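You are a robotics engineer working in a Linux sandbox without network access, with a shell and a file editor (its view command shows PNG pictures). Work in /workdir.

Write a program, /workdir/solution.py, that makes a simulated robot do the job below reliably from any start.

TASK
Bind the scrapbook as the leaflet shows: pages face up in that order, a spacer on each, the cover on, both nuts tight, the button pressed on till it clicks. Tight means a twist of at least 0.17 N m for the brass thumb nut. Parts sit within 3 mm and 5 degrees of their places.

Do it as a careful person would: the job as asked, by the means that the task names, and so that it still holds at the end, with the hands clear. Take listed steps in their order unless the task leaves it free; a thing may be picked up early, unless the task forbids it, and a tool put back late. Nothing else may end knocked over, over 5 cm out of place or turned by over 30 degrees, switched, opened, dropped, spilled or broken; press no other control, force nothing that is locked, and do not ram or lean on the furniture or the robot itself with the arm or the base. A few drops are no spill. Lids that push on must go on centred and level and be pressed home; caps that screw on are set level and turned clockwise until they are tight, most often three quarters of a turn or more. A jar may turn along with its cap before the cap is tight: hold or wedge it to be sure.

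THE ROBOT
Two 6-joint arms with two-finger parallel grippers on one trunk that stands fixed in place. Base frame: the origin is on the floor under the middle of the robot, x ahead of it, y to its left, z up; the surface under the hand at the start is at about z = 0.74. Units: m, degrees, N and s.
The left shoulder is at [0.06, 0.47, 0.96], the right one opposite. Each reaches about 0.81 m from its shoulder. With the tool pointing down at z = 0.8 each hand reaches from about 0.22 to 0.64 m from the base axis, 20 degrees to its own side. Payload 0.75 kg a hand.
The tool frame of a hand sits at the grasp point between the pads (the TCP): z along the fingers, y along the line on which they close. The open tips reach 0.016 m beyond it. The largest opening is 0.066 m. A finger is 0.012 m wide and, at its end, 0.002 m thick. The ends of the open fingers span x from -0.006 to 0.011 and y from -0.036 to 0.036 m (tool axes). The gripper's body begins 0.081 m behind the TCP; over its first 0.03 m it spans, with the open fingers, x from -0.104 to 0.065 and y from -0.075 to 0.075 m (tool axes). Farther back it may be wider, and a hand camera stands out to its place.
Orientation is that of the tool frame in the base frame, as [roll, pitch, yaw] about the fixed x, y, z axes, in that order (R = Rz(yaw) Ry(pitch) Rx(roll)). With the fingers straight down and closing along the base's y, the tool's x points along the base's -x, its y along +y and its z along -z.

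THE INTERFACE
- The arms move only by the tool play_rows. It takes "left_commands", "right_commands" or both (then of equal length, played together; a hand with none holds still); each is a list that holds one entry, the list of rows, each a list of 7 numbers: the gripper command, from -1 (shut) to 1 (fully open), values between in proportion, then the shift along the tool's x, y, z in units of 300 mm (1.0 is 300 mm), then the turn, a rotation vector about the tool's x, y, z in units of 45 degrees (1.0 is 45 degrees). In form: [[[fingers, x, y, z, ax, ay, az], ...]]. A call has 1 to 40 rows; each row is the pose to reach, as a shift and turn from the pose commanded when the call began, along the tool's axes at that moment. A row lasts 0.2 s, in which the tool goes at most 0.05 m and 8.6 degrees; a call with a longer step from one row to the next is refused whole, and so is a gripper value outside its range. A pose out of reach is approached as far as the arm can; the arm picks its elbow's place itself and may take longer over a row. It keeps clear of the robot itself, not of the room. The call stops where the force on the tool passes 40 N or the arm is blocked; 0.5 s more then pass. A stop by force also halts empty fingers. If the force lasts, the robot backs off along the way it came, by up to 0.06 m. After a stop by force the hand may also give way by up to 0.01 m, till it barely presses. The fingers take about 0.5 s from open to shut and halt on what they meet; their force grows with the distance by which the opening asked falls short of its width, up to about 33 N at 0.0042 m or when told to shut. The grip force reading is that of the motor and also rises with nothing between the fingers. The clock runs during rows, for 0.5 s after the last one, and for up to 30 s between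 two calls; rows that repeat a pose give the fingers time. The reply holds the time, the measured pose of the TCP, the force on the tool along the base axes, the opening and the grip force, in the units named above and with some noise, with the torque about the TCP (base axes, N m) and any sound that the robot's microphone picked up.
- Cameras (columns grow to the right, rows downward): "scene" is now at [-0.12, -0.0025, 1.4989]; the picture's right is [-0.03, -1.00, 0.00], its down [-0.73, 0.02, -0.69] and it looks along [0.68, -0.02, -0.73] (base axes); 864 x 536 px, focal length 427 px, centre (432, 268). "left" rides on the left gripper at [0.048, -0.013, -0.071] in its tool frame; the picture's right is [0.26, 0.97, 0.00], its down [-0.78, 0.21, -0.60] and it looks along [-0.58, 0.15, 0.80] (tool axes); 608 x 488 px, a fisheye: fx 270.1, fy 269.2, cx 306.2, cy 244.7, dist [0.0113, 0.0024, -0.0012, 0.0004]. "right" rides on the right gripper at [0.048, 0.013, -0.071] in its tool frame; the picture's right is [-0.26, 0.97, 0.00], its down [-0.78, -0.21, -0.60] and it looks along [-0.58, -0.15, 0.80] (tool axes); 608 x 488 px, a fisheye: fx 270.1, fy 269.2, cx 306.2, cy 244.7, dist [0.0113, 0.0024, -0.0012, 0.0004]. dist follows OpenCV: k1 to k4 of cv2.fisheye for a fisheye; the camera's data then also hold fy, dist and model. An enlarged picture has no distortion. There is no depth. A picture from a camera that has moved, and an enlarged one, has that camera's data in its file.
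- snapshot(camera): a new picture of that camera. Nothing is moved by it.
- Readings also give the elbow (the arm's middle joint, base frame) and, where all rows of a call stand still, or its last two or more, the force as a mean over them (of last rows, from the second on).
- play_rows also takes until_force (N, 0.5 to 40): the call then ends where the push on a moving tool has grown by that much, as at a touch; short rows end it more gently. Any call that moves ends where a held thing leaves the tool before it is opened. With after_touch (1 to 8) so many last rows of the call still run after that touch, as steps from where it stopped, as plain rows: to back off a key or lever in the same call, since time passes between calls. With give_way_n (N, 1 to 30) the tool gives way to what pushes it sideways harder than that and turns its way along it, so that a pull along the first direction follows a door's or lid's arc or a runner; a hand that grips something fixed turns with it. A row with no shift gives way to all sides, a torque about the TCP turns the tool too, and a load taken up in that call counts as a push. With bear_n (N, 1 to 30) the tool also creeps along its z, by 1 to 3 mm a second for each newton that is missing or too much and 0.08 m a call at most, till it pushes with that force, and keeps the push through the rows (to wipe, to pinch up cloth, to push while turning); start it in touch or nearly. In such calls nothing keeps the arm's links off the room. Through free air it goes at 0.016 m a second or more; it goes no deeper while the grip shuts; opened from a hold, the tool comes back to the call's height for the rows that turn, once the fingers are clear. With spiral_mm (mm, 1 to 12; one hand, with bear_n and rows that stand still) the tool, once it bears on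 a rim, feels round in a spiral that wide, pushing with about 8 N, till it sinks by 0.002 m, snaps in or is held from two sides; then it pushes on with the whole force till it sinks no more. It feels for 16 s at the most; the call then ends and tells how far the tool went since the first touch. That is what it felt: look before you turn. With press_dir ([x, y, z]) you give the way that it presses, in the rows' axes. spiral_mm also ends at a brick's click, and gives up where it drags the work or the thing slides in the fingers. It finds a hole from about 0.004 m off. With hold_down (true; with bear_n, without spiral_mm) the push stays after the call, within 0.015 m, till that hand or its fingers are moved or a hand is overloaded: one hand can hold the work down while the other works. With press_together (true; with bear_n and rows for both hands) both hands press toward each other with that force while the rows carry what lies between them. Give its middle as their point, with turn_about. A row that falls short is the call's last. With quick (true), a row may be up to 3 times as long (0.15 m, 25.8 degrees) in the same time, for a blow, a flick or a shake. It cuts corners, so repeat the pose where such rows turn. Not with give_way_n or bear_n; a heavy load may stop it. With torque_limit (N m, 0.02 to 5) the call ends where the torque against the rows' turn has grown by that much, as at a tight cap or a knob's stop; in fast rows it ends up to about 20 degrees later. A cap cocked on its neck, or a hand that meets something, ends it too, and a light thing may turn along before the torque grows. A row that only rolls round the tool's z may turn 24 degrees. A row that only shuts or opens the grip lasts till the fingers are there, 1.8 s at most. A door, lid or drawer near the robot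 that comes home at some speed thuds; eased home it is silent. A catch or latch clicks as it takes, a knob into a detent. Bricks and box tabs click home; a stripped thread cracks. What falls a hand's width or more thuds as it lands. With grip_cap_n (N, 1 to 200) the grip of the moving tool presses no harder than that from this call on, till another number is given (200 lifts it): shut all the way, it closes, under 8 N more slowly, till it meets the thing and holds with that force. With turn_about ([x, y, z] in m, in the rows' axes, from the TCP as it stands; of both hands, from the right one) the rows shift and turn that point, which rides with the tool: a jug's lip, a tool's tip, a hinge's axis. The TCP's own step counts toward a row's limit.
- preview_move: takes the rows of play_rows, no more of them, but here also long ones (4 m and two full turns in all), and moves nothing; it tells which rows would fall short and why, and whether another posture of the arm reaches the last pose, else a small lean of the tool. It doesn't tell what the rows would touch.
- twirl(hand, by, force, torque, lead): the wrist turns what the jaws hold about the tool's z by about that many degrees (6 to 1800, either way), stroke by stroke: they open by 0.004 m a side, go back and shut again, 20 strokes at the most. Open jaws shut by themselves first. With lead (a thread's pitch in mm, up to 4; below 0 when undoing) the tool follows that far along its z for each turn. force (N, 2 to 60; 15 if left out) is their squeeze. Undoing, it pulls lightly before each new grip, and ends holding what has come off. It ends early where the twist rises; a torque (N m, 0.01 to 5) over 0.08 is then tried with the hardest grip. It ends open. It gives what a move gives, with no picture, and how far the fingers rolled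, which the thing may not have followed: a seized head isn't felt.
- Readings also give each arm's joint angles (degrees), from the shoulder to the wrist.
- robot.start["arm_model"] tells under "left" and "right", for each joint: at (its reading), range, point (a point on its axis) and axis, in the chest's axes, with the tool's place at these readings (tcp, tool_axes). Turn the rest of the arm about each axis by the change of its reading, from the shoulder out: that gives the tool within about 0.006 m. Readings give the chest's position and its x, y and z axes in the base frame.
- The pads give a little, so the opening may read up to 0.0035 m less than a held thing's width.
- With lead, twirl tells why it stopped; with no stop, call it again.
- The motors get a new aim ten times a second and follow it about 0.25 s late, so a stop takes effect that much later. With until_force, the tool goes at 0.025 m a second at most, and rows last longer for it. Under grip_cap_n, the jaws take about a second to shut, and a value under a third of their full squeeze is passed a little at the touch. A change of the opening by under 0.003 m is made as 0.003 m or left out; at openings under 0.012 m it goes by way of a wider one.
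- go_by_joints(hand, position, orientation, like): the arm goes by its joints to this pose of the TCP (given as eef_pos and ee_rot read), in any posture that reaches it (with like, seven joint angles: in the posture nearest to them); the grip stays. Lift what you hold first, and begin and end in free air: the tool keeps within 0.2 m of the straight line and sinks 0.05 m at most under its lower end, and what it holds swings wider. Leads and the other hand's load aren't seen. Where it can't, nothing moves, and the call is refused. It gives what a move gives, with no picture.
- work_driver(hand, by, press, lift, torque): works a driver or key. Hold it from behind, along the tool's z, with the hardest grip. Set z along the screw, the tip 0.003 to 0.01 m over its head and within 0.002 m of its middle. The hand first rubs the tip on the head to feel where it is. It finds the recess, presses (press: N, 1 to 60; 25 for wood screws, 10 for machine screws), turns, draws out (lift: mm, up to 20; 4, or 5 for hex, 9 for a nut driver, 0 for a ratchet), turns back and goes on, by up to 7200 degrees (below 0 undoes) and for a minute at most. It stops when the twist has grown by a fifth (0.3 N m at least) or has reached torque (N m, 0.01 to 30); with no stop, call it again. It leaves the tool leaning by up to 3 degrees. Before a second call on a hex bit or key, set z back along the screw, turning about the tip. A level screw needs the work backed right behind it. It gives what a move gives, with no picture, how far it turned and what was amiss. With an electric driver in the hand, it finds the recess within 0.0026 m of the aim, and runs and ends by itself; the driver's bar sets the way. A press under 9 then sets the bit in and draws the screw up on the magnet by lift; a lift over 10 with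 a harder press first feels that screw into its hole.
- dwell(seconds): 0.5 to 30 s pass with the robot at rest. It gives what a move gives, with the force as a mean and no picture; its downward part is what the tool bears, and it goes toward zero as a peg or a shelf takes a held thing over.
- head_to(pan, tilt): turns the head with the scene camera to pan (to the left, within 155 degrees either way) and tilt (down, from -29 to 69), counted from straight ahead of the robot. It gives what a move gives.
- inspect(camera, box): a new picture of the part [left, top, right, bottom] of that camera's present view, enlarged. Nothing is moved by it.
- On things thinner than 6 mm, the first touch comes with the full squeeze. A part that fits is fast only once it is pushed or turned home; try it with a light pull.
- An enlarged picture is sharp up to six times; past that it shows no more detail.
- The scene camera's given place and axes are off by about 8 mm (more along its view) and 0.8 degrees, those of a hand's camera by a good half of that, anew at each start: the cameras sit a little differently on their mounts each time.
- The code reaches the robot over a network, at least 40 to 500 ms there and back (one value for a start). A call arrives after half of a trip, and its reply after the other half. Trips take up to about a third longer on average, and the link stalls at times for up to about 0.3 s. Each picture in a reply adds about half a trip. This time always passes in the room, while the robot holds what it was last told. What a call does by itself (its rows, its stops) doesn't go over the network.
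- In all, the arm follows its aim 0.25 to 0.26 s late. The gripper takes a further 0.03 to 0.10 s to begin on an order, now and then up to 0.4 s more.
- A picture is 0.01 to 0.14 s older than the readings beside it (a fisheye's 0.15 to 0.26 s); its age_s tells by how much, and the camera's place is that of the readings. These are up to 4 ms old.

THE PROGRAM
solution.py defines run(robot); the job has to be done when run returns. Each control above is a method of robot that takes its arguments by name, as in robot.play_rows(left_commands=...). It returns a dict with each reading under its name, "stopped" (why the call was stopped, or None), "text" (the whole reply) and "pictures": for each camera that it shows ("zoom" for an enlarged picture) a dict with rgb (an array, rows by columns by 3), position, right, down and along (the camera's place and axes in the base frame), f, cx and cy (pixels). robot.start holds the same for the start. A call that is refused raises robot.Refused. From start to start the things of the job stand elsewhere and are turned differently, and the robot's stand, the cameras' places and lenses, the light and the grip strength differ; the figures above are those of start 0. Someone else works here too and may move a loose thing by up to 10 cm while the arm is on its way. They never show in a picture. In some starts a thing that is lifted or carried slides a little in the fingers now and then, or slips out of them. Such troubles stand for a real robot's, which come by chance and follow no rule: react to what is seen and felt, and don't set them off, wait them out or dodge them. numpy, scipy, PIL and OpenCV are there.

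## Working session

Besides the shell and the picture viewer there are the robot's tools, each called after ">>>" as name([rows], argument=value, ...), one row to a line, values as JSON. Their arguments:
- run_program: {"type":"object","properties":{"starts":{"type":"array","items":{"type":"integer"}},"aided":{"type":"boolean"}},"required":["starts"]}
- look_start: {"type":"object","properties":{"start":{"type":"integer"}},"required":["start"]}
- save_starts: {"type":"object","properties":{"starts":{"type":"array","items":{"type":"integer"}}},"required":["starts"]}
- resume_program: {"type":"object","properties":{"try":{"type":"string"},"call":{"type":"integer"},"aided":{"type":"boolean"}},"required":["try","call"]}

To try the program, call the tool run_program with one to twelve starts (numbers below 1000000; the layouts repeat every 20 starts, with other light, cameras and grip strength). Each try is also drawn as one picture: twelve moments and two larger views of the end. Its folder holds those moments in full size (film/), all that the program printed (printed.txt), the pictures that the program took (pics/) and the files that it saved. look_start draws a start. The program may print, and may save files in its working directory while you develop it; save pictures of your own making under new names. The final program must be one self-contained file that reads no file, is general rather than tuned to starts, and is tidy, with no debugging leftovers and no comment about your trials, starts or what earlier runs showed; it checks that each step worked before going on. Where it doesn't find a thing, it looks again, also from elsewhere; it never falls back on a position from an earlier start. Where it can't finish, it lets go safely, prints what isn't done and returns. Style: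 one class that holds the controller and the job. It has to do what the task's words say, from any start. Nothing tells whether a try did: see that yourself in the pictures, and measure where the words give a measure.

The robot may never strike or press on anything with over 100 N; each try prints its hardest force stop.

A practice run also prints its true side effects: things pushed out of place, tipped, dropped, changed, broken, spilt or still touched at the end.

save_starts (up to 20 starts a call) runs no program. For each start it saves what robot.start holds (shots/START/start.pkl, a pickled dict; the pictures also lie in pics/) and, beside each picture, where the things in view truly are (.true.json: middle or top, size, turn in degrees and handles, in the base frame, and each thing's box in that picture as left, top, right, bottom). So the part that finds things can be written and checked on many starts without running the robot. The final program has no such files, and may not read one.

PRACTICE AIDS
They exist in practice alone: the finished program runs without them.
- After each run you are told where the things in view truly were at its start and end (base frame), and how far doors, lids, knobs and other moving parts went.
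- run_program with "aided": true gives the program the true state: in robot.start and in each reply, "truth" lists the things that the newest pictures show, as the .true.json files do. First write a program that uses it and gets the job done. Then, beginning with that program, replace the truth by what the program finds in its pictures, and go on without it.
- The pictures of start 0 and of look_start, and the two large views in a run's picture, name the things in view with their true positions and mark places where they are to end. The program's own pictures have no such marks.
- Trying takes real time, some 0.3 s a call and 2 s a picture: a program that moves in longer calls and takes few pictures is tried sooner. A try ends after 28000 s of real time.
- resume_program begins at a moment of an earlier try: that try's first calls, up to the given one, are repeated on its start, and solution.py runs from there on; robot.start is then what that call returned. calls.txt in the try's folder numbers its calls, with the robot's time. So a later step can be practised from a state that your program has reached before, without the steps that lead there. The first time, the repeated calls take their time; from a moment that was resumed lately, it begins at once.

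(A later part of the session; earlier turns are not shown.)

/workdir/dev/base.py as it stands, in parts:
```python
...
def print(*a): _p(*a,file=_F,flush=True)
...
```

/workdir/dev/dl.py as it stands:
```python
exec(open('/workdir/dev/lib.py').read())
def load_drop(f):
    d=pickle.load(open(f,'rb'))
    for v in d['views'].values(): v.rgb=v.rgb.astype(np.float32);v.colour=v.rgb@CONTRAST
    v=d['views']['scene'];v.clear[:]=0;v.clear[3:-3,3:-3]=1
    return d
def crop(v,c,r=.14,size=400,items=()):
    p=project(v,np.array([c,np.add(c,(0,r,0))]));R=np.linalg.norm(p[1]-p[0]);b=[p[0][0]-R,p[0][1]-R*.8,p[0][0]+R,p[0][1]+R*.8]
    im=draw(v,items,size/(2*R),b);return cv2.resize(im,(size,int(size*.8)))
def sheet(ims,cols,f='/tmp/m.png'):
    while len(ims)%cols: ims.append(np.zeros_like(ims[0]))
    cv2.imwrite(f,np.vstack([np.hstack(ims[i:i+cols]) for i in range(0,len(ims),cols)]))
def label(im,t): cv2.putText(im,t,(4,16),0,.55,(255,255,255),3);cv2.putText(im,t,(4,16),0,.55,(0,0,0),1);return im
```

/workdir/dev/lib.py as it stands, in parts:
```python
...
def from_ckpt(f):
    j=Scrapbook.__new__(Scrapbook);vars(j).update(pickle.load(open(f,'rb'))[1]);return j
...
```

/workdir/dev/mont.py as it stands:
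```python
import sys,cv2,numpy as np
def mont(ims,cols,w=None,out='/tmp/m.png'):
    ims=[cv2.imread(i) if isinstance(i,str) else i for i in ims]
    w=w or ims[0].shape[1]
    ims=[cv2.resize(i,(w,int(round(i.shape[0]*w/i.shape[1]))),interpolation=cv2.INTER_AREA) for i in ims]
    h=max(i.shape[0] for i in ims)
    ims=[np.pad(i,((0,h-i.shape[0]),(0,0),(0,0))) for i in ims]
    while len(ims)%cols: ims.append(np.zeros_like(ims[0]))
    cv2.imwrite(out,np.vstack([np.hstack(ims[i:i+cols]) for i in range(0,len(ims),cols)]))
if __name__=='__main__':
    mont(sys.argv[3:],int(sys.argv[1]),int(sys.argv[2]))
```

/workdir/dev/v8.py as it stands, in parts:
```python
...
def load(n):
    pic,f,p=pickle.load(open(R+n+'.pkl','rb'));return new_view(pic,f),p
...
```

```bash
cd /workdir; grep -E "^P " runs/036_start81/out.txt | sed -n '56,75p' | cut -c1-170; echo; grep -E "^P |straddle" runs/036_start87/out.txt | tail -66 | sed -n '1,3p;4,16p;50,54p' | cut -c1-170;  echo; grep -E "^P " runs/036_start87/out.txt | sed -n '1,8p' | cut -c1-170; grep -E "straddle" runs/035_start{63,64,70,74,62}/out.txt | cut -c1-170
```

```text
P 1024 0 1 53 q 72.5 yaw [-32.0, -112.0] gap 22.4 F [ 3.4 -2.   4.9] M [180. 200.  60.] [480.8 202.8 829.8]
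P 1025 0 1 66 q 68.8 yaw [-36.0, -112.0] gap 22.4 F [ 2.  -0.1  3.5] M [110. 100.  70.] [480.9 202.6 829.8]
P 1026 0 1 58 q 64.9 yaw [-40.0, -112.0] gap 22.4 F [-1.5  0.9  1.7] M [90. 50. 60.] [480.9 202.4 829.9]
P 1027 0 1 87 q 60.9 yaw [-44.0, -112.0] gap 22.4 F [-1.2  1.5  1.3] M [130.  70.  90.] [481.  202.3 829.9]
P 1028 0 1 185 q 57.3 yaw [-46.0, -112.0] gap 22.4 F [ 1.2 -0.7  0.8] M [150. 130. 190.] [480.7 202.  829.9]
P 1029 0 1 242 q 53.7 yaw [-49.0, -112.0] gap 22.4 F [-1.8  1.2  1. ] M [-90. -30. 240.] [480.7 201.8 829.9]
P 1030 0 1 234 q 49.8 yaw [-53.0, -112.0] gap 22.4 F [-0.5  0.6  1.2] M [-130. -110.  230.] [480.7 201.5 829.9]
P 1031 0 1 304 q 46.2 yaw [-55.0, -112.0] gap 22.4 F [-0.9  0.4  1. ] M [-180.  -60.  300.] [480.6 201.4 829.8]
P 1032 0 1 206 q 41.6 yaw [-58.0, -112.0] gap 22.6 F [ 2.1 -1.   1.6] M [180.  90. 210.] [480.5 201.1 829.8]
P 1033 0 1 324 q 37.9 yaw [-60.0, -112.0] gap 22.6 F [ 0.6 -0.1  2. ] M [-160.  -90.  320.] [480.3 200.9 829.7]
P 1034 0 1 243 q 33.7 yaw [-60.0, -112.0] gap 23.0 F [1.  0.  3.1] M [-140.  -60.  240.] [480.2 200.7 829.9]
P 1035 0 1 148 q 29.4 yaw [-61.0, -112.0] gap 23.0 F [0.2 0.6 2.6] M [ 70.  50. 150.] [480.  200.5 829.8]
P 1036 0 1 74 q 24.7 yaw [-61.0, -112.0] gap 23.0 F [-2.8  2.5  0.1] M [-200. -100.   70.] [479.4 200.2 829.6]
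P 1037 0 1 24 q 20.5 yaw [-65.0, -112.0] gap 23.0 F [-4.4  3.9  1.7] M [ -10. -160.   20.] [479.4 200.1 829.6]
P 1038 0 1 15 q 16.4 yaw [-69.0, -112.0] gap 23.0 F [-4.9  2.4  1. ] M [ -30. -190.   10.] [479.3 200.  829.6]
P 1039 0 1 29 q 12.6 yaw [-73.0, -110.0] gap 23.0 F [-3.2  2.1  2.3] M [150. -10.  30.] [479.3 199.9 829.5]
P 1040 0 1 50 q 8.6 yaw [-77.0, -110.0] gap 23.0 F [-1.3  1.4  4.7] M [ 70. -40.  50.] [479.4 199.7 829.5]
P 1041 0 1 1 q 4.4 yaw [-81.0, -110.0] gap 23.0 F [-4.5  2.9  3.3] M [  90. -100.    0.] [479.4 199.6 829.6]
P 1042 0 1 74 q 1.1 yaw [-85.0, -110.0] gap 23.0 F [-5.1  2.2  2.5] M [-260.  -70.   70.] [479.4 199.5 829.6]
P 1043 0 1 13 q -3.4 yaw [-89.0, -110.0] gap 23.0 F [-3.9  3.1  1.4] M [  70. -150.   10.] [479.3 199.4 829.6]

P 880 0 1 414 q 17.9 yaw [-170.0, 167.0] gap 22.3 F [-6.8  3.1  3.9] M [-110. -160.  420.] [483.  218.  830.6]
P 881 0 1 364 q 13.7 yaw [-170.0, 167.0] gap 22.7 F [-4.9  2.5  6.1] M [  80. -190.  360.] [482.  218.3 830.9]
P 882 0 1 85 q 8.3 yaw [-170.0, 167.0] gap 22.3 F [-7.1  4.2  6.9] M [  60. -220.   80.] [481.4 219.2 830.8]
P 883 0 1 263 q 4.8 yaw [-171.0, 167.0] gap 22.3 F [-4.2  3.1 10.6] M [ 50. -10. 260.] [481.1 219.6 830.7]
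P 884 0 1 328 q 1.5 yaw [-171.0, 167.0] gap 22.0 F [-11.2   5.    8.5] M [ -30. -150.  330.] [480.8 219.6 830.7]
891   straddle l miss [0.  0.1 0.2] [ 0.3 -0.  -0. ]  F [ 1. -1.  3.] gap 33.8 D 550
P 896 1 -1 -278 q 41.5 yaw [-170.0, 168.0] gap 22.7 F [ 0.1 -0.5  2.1] M [  20.  160. -280.] [544.4 218.1 828.7]
P 897 1 -1 -253 q 45.6 yaw [-170.0, 168.0] gap 22.7 F [ 3.8 -1.1  4.5] M [ 120.  180. -260.] [544.9 218.4 828.6]
P 898 1 -1 -39 q 50.8 yaw [-170.0, 169.0] gap 22.7 F [-1.4  2.2  8.6] M [  0.  90. -40.] [544.5 218.5 828.5]
P 899 1 -1 -96 q 54.7 yaw [-170.0, 173.0] gap 22.7 F [0.2 0.5 3.3] M [  70.   10. -100.] [544.5 218.6 828.5]
P 900 1 -1 -38 q 58.8 yaw [-170.0, 177.0] gap 22.7 F [-0.5 -0.1  3.5] M [ 30.  20. -40.] [544.5 218.6 828.5]
P 901 1 -1 -30 q 63.0 yaw [-170.0, -179.0] gap 22.7 F [ 5.3 -2.   5.3] M [-20. 120. -30.] [544.5 218.7 828.4]
P 902 1 -1 -74 q 66.8 yaw [-170.0, -175.0] gap 22.7 F [ 6.3 -2.4  5.7] M [100. 210. -80.] [544.5 218.7 828.4]
P 903 1 -1 -84 q 70.8 yaw [-170.0, -171.0] gap 22.7 F [ 6.2 -2.   4.9] M [ 90. 180. -90.] [544.4 218.7 828.4]
P 904 1 -1 -70 q 74.7 yaw [-170.0, -167.0] gap 22.7 F [ 8.2 -4.8  6.5] M [180. 210. -80.] [544.4 218.8 828.4]
P 905 1 -1 -44 q 79.0 yaw [-170.0, -163.0] gap 22.7 F [ 5.4 -2.4  5. ] M [100. 270. -50.] [543.9 219.  828.6]
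P 939 1 1 82 q 64.2 yaw [-170.0, -179.0] gap 22.7 F [-1.6  0.3  1.2] M [30. 60. 80.] [543.6 218.7 828.5]
P 940 1 1 53 q 60.1 yaw [-170.0, 177.0] gap 22.7 F [-7.2  2.7 -0.8] M [-130. -310.   60.] [543.6 218.5 828.6]
P 941 1 1 72 q 56.0 yaw [-170.0, 173.0] gap 22.7 F [-0.1  0.4  0.6] M [ 40. 140.  70.] [543.7 218.6 828.6]
P 942 1 1 42 q 52.1 yaw [-170.0, 169.0] gap 22.7 F [-0.9  0.8  2.2] M [ 30. 150.  40.] [543.8 218.5 828.5]
P 943 1 1 92 q 48.1 yaw [-170.0, 165.0] gap 22.7 F [-1.   0.1  1.2] M [ 40. 120.  90.] [543.8 218.4 828.5]

P 799 1 1 286 q 19.2 yaw [-157.0, 167.0] gap 22.7 F [ 3.4 -2.6  5.8] M [ 80. 170. 280.] [544.9 217.2 829.6]
P 800 1 1 226 q 14.6 yaw [-157.0, 167.0] gap 22.7 F [ 3.4 -1.4  5. ] M [ 70. 210. 220.] [545.2 217.  829.5]
P 801 1 1 167 q 10.2 yaw [-157.0, 167.0] gap 22.7 F [-3.8  0.5  2.1] M [ -20. -130.  170.] [544.9 217.  829.5]
P 802 1 1 147 q 5.8 yaw [-157.0, 167.0] gap 22.3 F [ 3.1 -1.8  5.8] M [ 90. 190. 140.] [545.2 216.8 829.4]
P 803 1 1 100 q 2.1 yaw [-157.0, 167.0] gap 22.3 F [-2.8  2.   2.5] M [  40. -140.  100.] [544.5 216.9 829.4]
P 804 1 1 219 q -1.3 yaw [-157.0, 167.0] gap 22.3 F [-0.3  0.1  1.3] M [  60. -220.  220.] [544.6 216.8 829.3]
P 805 1 1 327 q -4.5 yaw [-157.0, 167.0] gap 22.3 F [ 8.2 -4.7  6.5] M [100. 190. 320.] [544.7 217.  829.1]
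P 806 1 1 378 q -8.7 yaw [-157.0, 167.0] gap 22.7 F [ 3.3 -2.4  4.6] M [140. 140. 370.] [544.8 216.7 829.1]
runs/035_start63/out.txt:631   straddle l miss [ 0.1 -0.1  1.1] [-0.4 -0.2 -0. ]  F [-1.  1.  2.] gap 33.9 D 486
runs/035_start63/out.txt:687   straddle l miss [-0.3  0.1  0. ] [-0.1  0.2 -0.1]  F [1. 1. 3.] gap 33.9 D 536
runs/035_start63/out.txt:704   straddle l miss [-0.6  0.5  0.2] [0.1 0.3 0.1]  F [1. 0. 2.] gap 33.9 D 484
runs/035_start64/out.txt:611   straddle l miss [0.4 0.6 0.6] [-0.1  0.   0.4]  F [-0.  0.  3.] gap 33.8 D 483
runs/035_start64/out.txt:647   straddle l miss [-0.3  0.2  0.3] [ 0.2 -0.  -0.1]  F [1. 0. 2.] gap 34.0 D 482
runs/035_start64/out.txt:657   straddle l miss [ 0.1  0.7 -0.4] [-0.1 -0.  -0.1]  F [ 1. -0.  3.] gap 34.0 D 484
runs/035_start64/out.txt:711   straddle l miss [0.  0.4 0.1] [-0.1  0.3 -0.3]  F [1. 0. 2.] gap 33.6 D 534
runs/035_start64/out.txt:749   straddle l miss [0.4 0.8 0.7] [ 0.1  0.5 -0.2]  F [ 0. -1.  3.] gap 34.0 D 481
runs/035_start64/out.txt:783   straddle l miss [-0.1  0.3  0.4] [0.1 0.2 0.1]  F [ 1. -0.  3.] gap 33.8 D 481
runs/035_start64/out.txt:793   straddle l miss [0.3 0.5 0.5] [ 0.1  0.2 -0. ]  F [0. 0. 1.] gap 33.6 D 482
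runs/035_start64/out.txt:829   straddle l miss [-0.3  1.6  0.7] [0.2 0.2 0.3]  F [0. 1. 3.] gap 33.4 D 482
runs/035_start64/out.txt:841   straddle l miss [-0.4  1.2  0.6] [ 0.1 -0.2  0.3]  F [ 0. -2.  3.] gap 33.4 D 484
runs/035_start70/out.txt:644   straddle l miss [ 0.8 -0.1  0.4] [-0.4 -0.5  0.3]  F [-1. -1.  4.] gap 33.9 D 503
runs/035_start70/out.txt:692   straddle l miss [0.8 0.6 0.8] [-0.   0.   0.7]  F [ 2. -1.  3.] gap 33.9 D 553
runs/035_start70/out.txt:723   straddle l miss [ 0.5 -0.   1. ] [0.3 0.4 0.5]  F [1. 0. 2.] gap 33.9 D 550
runs/035_start70/out.txt:733   straddle l miss [0.4 0.1 0.7] [0.2 0.  0.4]  F [ 3. -2.  3.] gap 33.9 D 552
runs/035_start70/out.txt:760   straddle l miss [ 0.4 -0.   0.1] [-0.   0.1  0.5]  F [-0.  0.  3.] gap 33.9 D 501
runs/035_start74/out.txt:618   straddle l miss [ 0.3  0.1 -0.1] [ 0.   0.1 -0.4]  F [ 3. -0.  2.] gap 34.1 D 493
runs/035_start74/out.txt:668   straddle l miss [0.7 0.4 0.4] [-0.   0.2  0. ]  F [-0. -0.  3.] gap 34.1 D 544
runs/035_start74/out.txt:686   straddle l miss [1.1 0.3 1.4] [-0.1  0.2  0.2]  F [0. 1. 2.] gap 34.1 D 492
runs/035_start62/out.txt:606   straddle l miss [-0.1  0.2 -0.4] [0.2 0.1 0.1]  F [ 1. -1.  4.] gap 34.0 D 493
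runs/035_start62/out.txt:657   straddle l miss [-0.2  0.2  0.8] [0.2 0.1 0.1]  F [ 2. -1.  3.] gap 34.0 D 545
runs/035_start62/out.txt:687   straddle l miss [ 0.2 -0.3  0.7] [-0.1 -0.3  0.4]  F [ 1. -0.  4.] gap 33.5 D 544
runs/035_start62/out.txt:702   straddle l miss [ 0.8  0.3 -0.1] [ 0.   0.3 -0.2]  F [1. 0. 2.] gap 34.0 D 544
runs/035_start62/out.txt:732   straddle l miss [-0.3  0.1  0.3] [-0.2 -0.1 -0. ]  F [ 1. -1.  3.] gap 33.8 D 545
runs/035_start62/out.txt:743   straddle l miss [-0.3  0.3 -0.2] [ 0.2 -0.  -0. ]  F [0. 0. 3.] gap 34.0 D 545
runs/035_start62/out.txt:777   straddle l miss [0.5 0.4 0.7] [-0. -0. -0.]  F [-2.  0.  2.] gap 34.0 D 544
runs/035_start62/out.txt:786   straddle l miss [-0.   0.4  0.5] [-0. -0. -0.]  F [ 1. -1.  4.] gap 34.0 D 545
runs/035_start62/out.txt:806   straddle l miss [0.1 1.2 1.5] [-0.1  0.3  0. ]  F [ 1. -1.  3.] gap 34.0 D 493
```

```bash
cd /workdir; cat > /tmp/a.py <<'E'
exec(open('/workdir/dev/lib.py').read())
for r in sorted(glob.glob('runs/03[56]_start*/book.ckpt')):
    j=from_ckpt(r);print(r[5:16],j.book[:3,3]*1e3,end=' | ')
E
python3 /tmp/a.py; echo; grep -E "nut|stroke|threaded|at tips" runs/035_start64/out.txt | sed -n '/^5[6-9]/,/^66/p' | cut -c1-160 | head -30; ls runs/035_start64/d[56]*nut*
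```

```text
035_start62 [509.71 157.61 753.69] | 035_start63 [503.08 168.01 753.78] | 035_start64 [517.26 171.13 753.63] | 035_start66 [501.76 159.35 754.24] | 035_start67 [508.39 149.08 753.91] | 035_start68 [499.84 161.48 753.91] | 035_start70 [502.59 140.02 753.71] | 035_start72 [493.62 158.43 753.8 ] | 035_start73 [518.43 159.79 753.77] | 035_start74 [503.71 156.04 753.99] | 035_start78 [493.73 149.34 754.13] | 035_start80 [486.48 167.01 753.8 ] | 036_start81 [506.43 140.28 753.85] | 036_start84 [520.19 155.09 753.89] | 036_start85 [488.83 158.98 754.1 ] | 036_start86 [494.12 162.93 754.24] | 036_start87 [512.37 157.5  753.84] | 036_start88 [510.51 164.52 753.87] | 036_start89 [499.16 152.5  754.1 ] | 036_start91 [492.47 159.81 753.74] | 036_start95 [507.34 157.12 754.06] | 036_start96 [501.47 158.12 753.82] | 036_start97 [511.91 156.47 753.98] | 036_start99 [493.09 160.5  753.88] | 
560   threaded l miss [-1.3  0.4  4.8] [0.4 0.  0.2]  F [ 1. -1.  3.] gap 50.9 D 522
566   choose nut [0.  0.  inf 0.  0.  1.8]
571   sight nut sh 0.81 n 52 at [425.1 236.9 764.8] d [-0.5 -0.2  0.9] [-0.3 -0.8 -0. ]
579   held nut sh 0.78 n 35 at [484.3 230.7 878.6] d [-0.1  0.2  0.1] [ 0. -0. -0.]
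588   held nut sh 0.84 n 32 at [487.6 231.5 847.1] d [-0.1 -0.1  0.1] [-0. -0. -0.]
590   at tips l miss [-0.2 -0.3 -8.2] [-0.1 -0.1  0.1]  F [ 2. -1.  3.] gap 23.0 D 484
592   threaded l miss [ 0.6 -0.7 -0.3] [-0.1 -0.2  0.1]  F [-3.  3.  6.] gap 23.0 D 482
593   held nut sh 0.82 n 32 at [486.8 231.9 832.1] d [-0.1  0.   0.1] [-0. -0.  0.]
594   stroke [486.7 229.9 833.1] 164.88056289773323 [ 2.8 -2.5  2. ] 33.8
595   stroke [485.8 230.7 831.5] 164.89507487861502 [ 3.9 -2.9  0.7] 33.6
596   stroke [485.4 230.5 830.3] 165.20236142977254 [-1.2  1.7 -0.6] 33.6
597   stroke [484.3 230.9 829.7] 164.76729863768298 [-0.6  0.4  0.2] 33.8
598   stroke [487.4 232.  829.2] 5.433638784722922 [ 2.5 -1.8  3.2] 22.8
648   stroke [486.4 232.4 832.7] 164.40682049355829 [-1.8 -0.1  0.3] 34.6
649   stroke [486.  232.8 831.5] 164.99623866036822 [ 2.7 -2.   0.1] 34.4
650   stroke [487.4 231.6 831.1] -104.98538669653595 [ 3.4 -0.1  1.9] 22.4
669   sight nut sh 0.98 n 47 at [485.1 231.9 832.1] d [-2.4  0.6  6.5] [-2.3  1.1  0. ]
runs/035_start64/d571_sightnut.jpg
runs/035_start64/d579_heldnut.jpg
runs/035_start64/d588_heldnut.jpg
runs/035_start64/d593_heldnut.jpg
runs/035_start64/d669_sightnut.jpg
runs/035_start64/d671_sightnut.jpg
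runs/035_start64/d676_sightnut.jpg
runs/035_start64/d684_heldnut.jpg
runs/035_start64/d688_heldnut.jpg
runs/035_start64/d693_heldnut.jpg
```

```bash
cd /workdir; cp -r src dev/src_c7; cat dev/ed.py; cat dev/v1.py; cat dev/v12.py; python3 -c "import cv2;print(cv2.__version__)"; nproc; python3 - <<'E'
import pickle,numpy as np
s=pickle.load(open('/workdir/shots/0/start.pkl','rb'));print(s['arm_model']['left']['range'])
E
```

```text
"""usage in a script: from ed import *; sub('15',old,new); cut('40',start,end,new)"""
import glob
def _p(k): return glob.glob(f'/workdir/src/{k}*.py')[0] if len(k)==2 else k
def sub(k,old,new,n=1):
    p=_p(k);s=open(p).read()
    if s.count(old)<1 or (n and s.count(old)!=n): print('!! sub failed',k,s.count(old),old[:70]);return
    open(p,'w').write(s.replace(old,new))
def cut(k,start,end,new):
    p=_p(k);s=open(p).read()
    if start not in s or (end and end not in s[s.index(start):]): print('!! cut failed',k,start[:50]);return
    a=s.index(start);b=s.index(end,a) if end else len(s)
    open(p,'w').write(s[:a]+new+s[b:])
exec(open('dev/lib.py').read())
def mosaic(pics):
    f=pics[0]['f'];ox=[-p['cx'] for p in pics];oy=[-p['cy'] for p in pics];x0,y0=min(ox),min(oy)
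    W=int(max(o-x0+p['rgb'].shape[1] for o,p in zip(ox,pics)))+1;H=int(max(o-y0+p['rgb'].shape[0] for o,p in zip(oy,pics)))+1
    c=np.zeros((H,W,3),np.uint8)
    for p,a,b in zip(pics,ox,oy):
        a,b=round(a-x0),round(b-y0);c[b:b+p['rgb'].shape[0],a:a+p['rgb'].shape[1]]=p['rgb']
    return new_view(dict(pics[0],cx=-x0,cy=-y0),camera_pose(pics[0]),c)
def survey(L):
    v=mosaic([L[1]['pic'],L[2]['pic']]);b=find_board(v)
    lev=flat((*b[:2,3],BOARD_TOP),yaw_of(b));v.frame=lev@inverse(b)@v.frame
    return balanced(v,lev,1.0),lev
if __name__=='__main__':
  o=[]
  for s in map(int,sys.argv[1:]):
    d=pickle.load(open(f'runs/014_start{s}/log.pkl','rb'));L=d['log'];tr=L[0]['truth'];t0=time.time()
    v,lev=survey(L);tb=truth_of(d['start']['truth'],'board')[0];G=flat((*tb['centre'][:2],BOARD_TOP),0)@inverse(lev);v.frame=G@v.frame;lev=G@lev
    P=find_parts(v,lev);items=[(MODELS['board'],lev)];print(s,end=' ')
    er=[]
    for n in SHEETS:
        at=(P[n] or [None])[0]
        if at is None: print('  no',n);continue
        t=truth_of(tr,'front cover' if n=='cover' else n)[0];items.append((MODELS[n],at));er.append([*(at[:2,3]-t['centre'][:2])*1e3,(at[2,3]-.761)*1e3,wrapped(yaw_of(at)-t['yaw']*DEG)/DEG,tilt_of(at)/DEG])
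    print('  sheets mean',np.mean(er,0),'max',np.abs(er).max(0),end='')
    for n,ats,tn in (('spacer',P['spacer'],'spacer'),('nut',P['nut'],'nut'),('button',P['button'],'button')):
        T=truth_of(tr,tn);print('  ',n,len(ats),len(T),end=' ')
        for at in ats:
            t=min(T,key=lambda t:np.linalg.norm(at[:3,3]-t['centre']));items.append((MODELS[n],at));e=(at[:3,3]-t['centre'])*1e3-(0,0,{'nut':7,'button':5,'spacer':0}[n]);(np.abs(e).max()>1.3 or t['tilt']%180) and print(np.round(e,1),round(tilt_of(at)/DEG),t['tilt'],end='; ')
    print('  t',round(time.time()-t0,1));o.append(draw(v,items,1.5,(220,60,1450,440)))
  mont(o[:4],1)
exec(open('dev/lib.py').read())
class Fake(Scrapbook):
    def __init__(j,s):
        vars(j).update(vars(from_ckpt('runs/024_start43/stack.ckpt')));j.log=[]
        T=json.load(open(f'shots/{s}/pics/000_scene.true.json'))['things'];j.stack=.001
        c=[t for t in T if 'board' in t['name']][0]['centre'];j.board=flat((*c[:2],BOARD_TOP),0);j.book=j.board@FRAME
        j.wanted=dict.fromkeys(SHEETS,1)|{'spacer':5,'nut':2,'button':1};j.parts={k:[] for k in j.wanted}
        for a in j.arms.values(): a.errors[6:12]=0;a.errors[6]=SH;a.load=None
        for t in T:
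            n=t['name'];p=np.array(t['centre'])
            for k in SHEETS:
                if n.startswith('black' if k=='cover' else k): j.parts[k].append(flat((*p[:2],.761),t['yaw']*DEG))
            if 'spacer' in n:
                at=flat(p,(t['yaw']+90)*DEG);ti=t['tilt']%180
                if ti>25: at=min((at@pose(turn=(r*ti*DEG,0,0)) for r in (1,-1)),key=lambda a:a[0,2])
                elif ti: at=min((at@pose(turn=(0,r*ti*DEG,0)) for r in (1,-1)),key=lambda a:a[0,2])
                j.parts['spacer'].append(at)
            if 'nut' in n: j.parts['nut'].append(pose((*p[:2],.764)))
            if 'button' in n: j.parts['button'].append(pose((*p[:2],.761)))
        j.risers=[inverse(j.board)@j.parts[n][0] for n in SHEETS]
    def survey(j): j.log.append('SURVEY')
    def seek(j,k): raise Unfinished('seek '+k)
    def take(j,g,k,at):
        j.parts[k]=[o for o in j.parts[k] if o is not at];g.arm.load=Record(kind=k,held=inverse(g.grip),source=at)
        j.log.append(('%s:%s%.0f'%(g.arm.hand[0],k[:2],g.cost)) if not g.seats else '%s%.0f'%(k[:2].upper(),g.cost));return True
    def lay_down(j,a,at): j.parts[a.load.kind].append(at);return True
    def topple(j,at):
        j.log.append('topple');j.parts['spacer']=[o if o is not at else flat((at[0,3]+.014,at[1,3],.744),np.arctan2(at[1,0],at[0,0])) for o in j.parts['spacer']]
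    def slide_board(j,ax,pl):
        d=np.zeros(3);d[ax]=pl-j.board[ax,3]
        if abs(d[ax])<.015: return
        j.log.append('%s%+.0f'%('xy'[ax],d[ax]*1e3))
        def mv(at):
            if over(j.board,BOARD,at[:3,3]): return shifted(at,*d)
            return flat((*at[:2,3],.744),np.arctan2(at[1,0],at[0,0])) if tilt_of(at)<60*DEG else at
        j.parts={k:[mv(a) for a in v] for k,v in j.parts.items()};j.board=shifted(j.board,*d);j.book=j.board@FRAME
SH=0
for s in map(int,sys.argv[1:]):
    j=Fake(s);home=j.board[:2,3].copy();t0=time.process_time()
    try:
        j.gather();j.slide_board(0,max(home[0]-.045,shoulder(j.left)[0]+.375));j.slide_board(1,.15)
        for k in [k for p in PAGES for k in (p,'spacer')]+['cover']:
            top=j.book@pose((0,0,j.stack))
            j.fetch(k,[top@flat((SPINE,0,.004),y) for y in (-np.pi/2,np.pi/2)] if k=='spacer' else [top@pose((0,0,.003))]);j.stack+=.008 if k=='spacer' else .003
        for y in (-.03,.03): j.fetch('nut',turned(j.book@pose((SPINE,y,j.stack+.013))))
        j.fetch('button',turned(j.book@pose((*STUD[:2],j.stack+.01))))
    except Unfinished as e: j.log.append('FAIL '+str(e))
    print(s,' '.join(j.log),'| %.0fs'%(time.process_time()-t0),flush=True)
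4.12.0
2
[[-175.0, 175.0], [-104.0, 70.0], [0.0, 0.0], [2.0, 178.0], [-175.0, 175.0], [-105.0, 126.0], [-175.0, 175.0]]
```

```bash
cd /workdir; cat > /tmp/a.py <<'E'
exec(open('/workdir/dev/dl.py').read())
ims=[]
for f,c in [('85/drop339',(.504,.2,.783)),('88/drop304',(.522,.27,.76)),('91/drop329',(.514,.26,.763)),('95/drop543',(.514,.181,.775)),('95/drop543',(.523,.275,.761)),('91/drop307',(.405,.138,.756))]:
    d=load_drop('runs/036_start'+f+'.pkl')
    ims.append([crop(v,c,r=.03,size=300) for v in d['views'].values()])
sheet([ims[i][k] for k in range(3) for i in range(6)],6)
E
python3 /tmp/a.py
```

```text
(no output)
```

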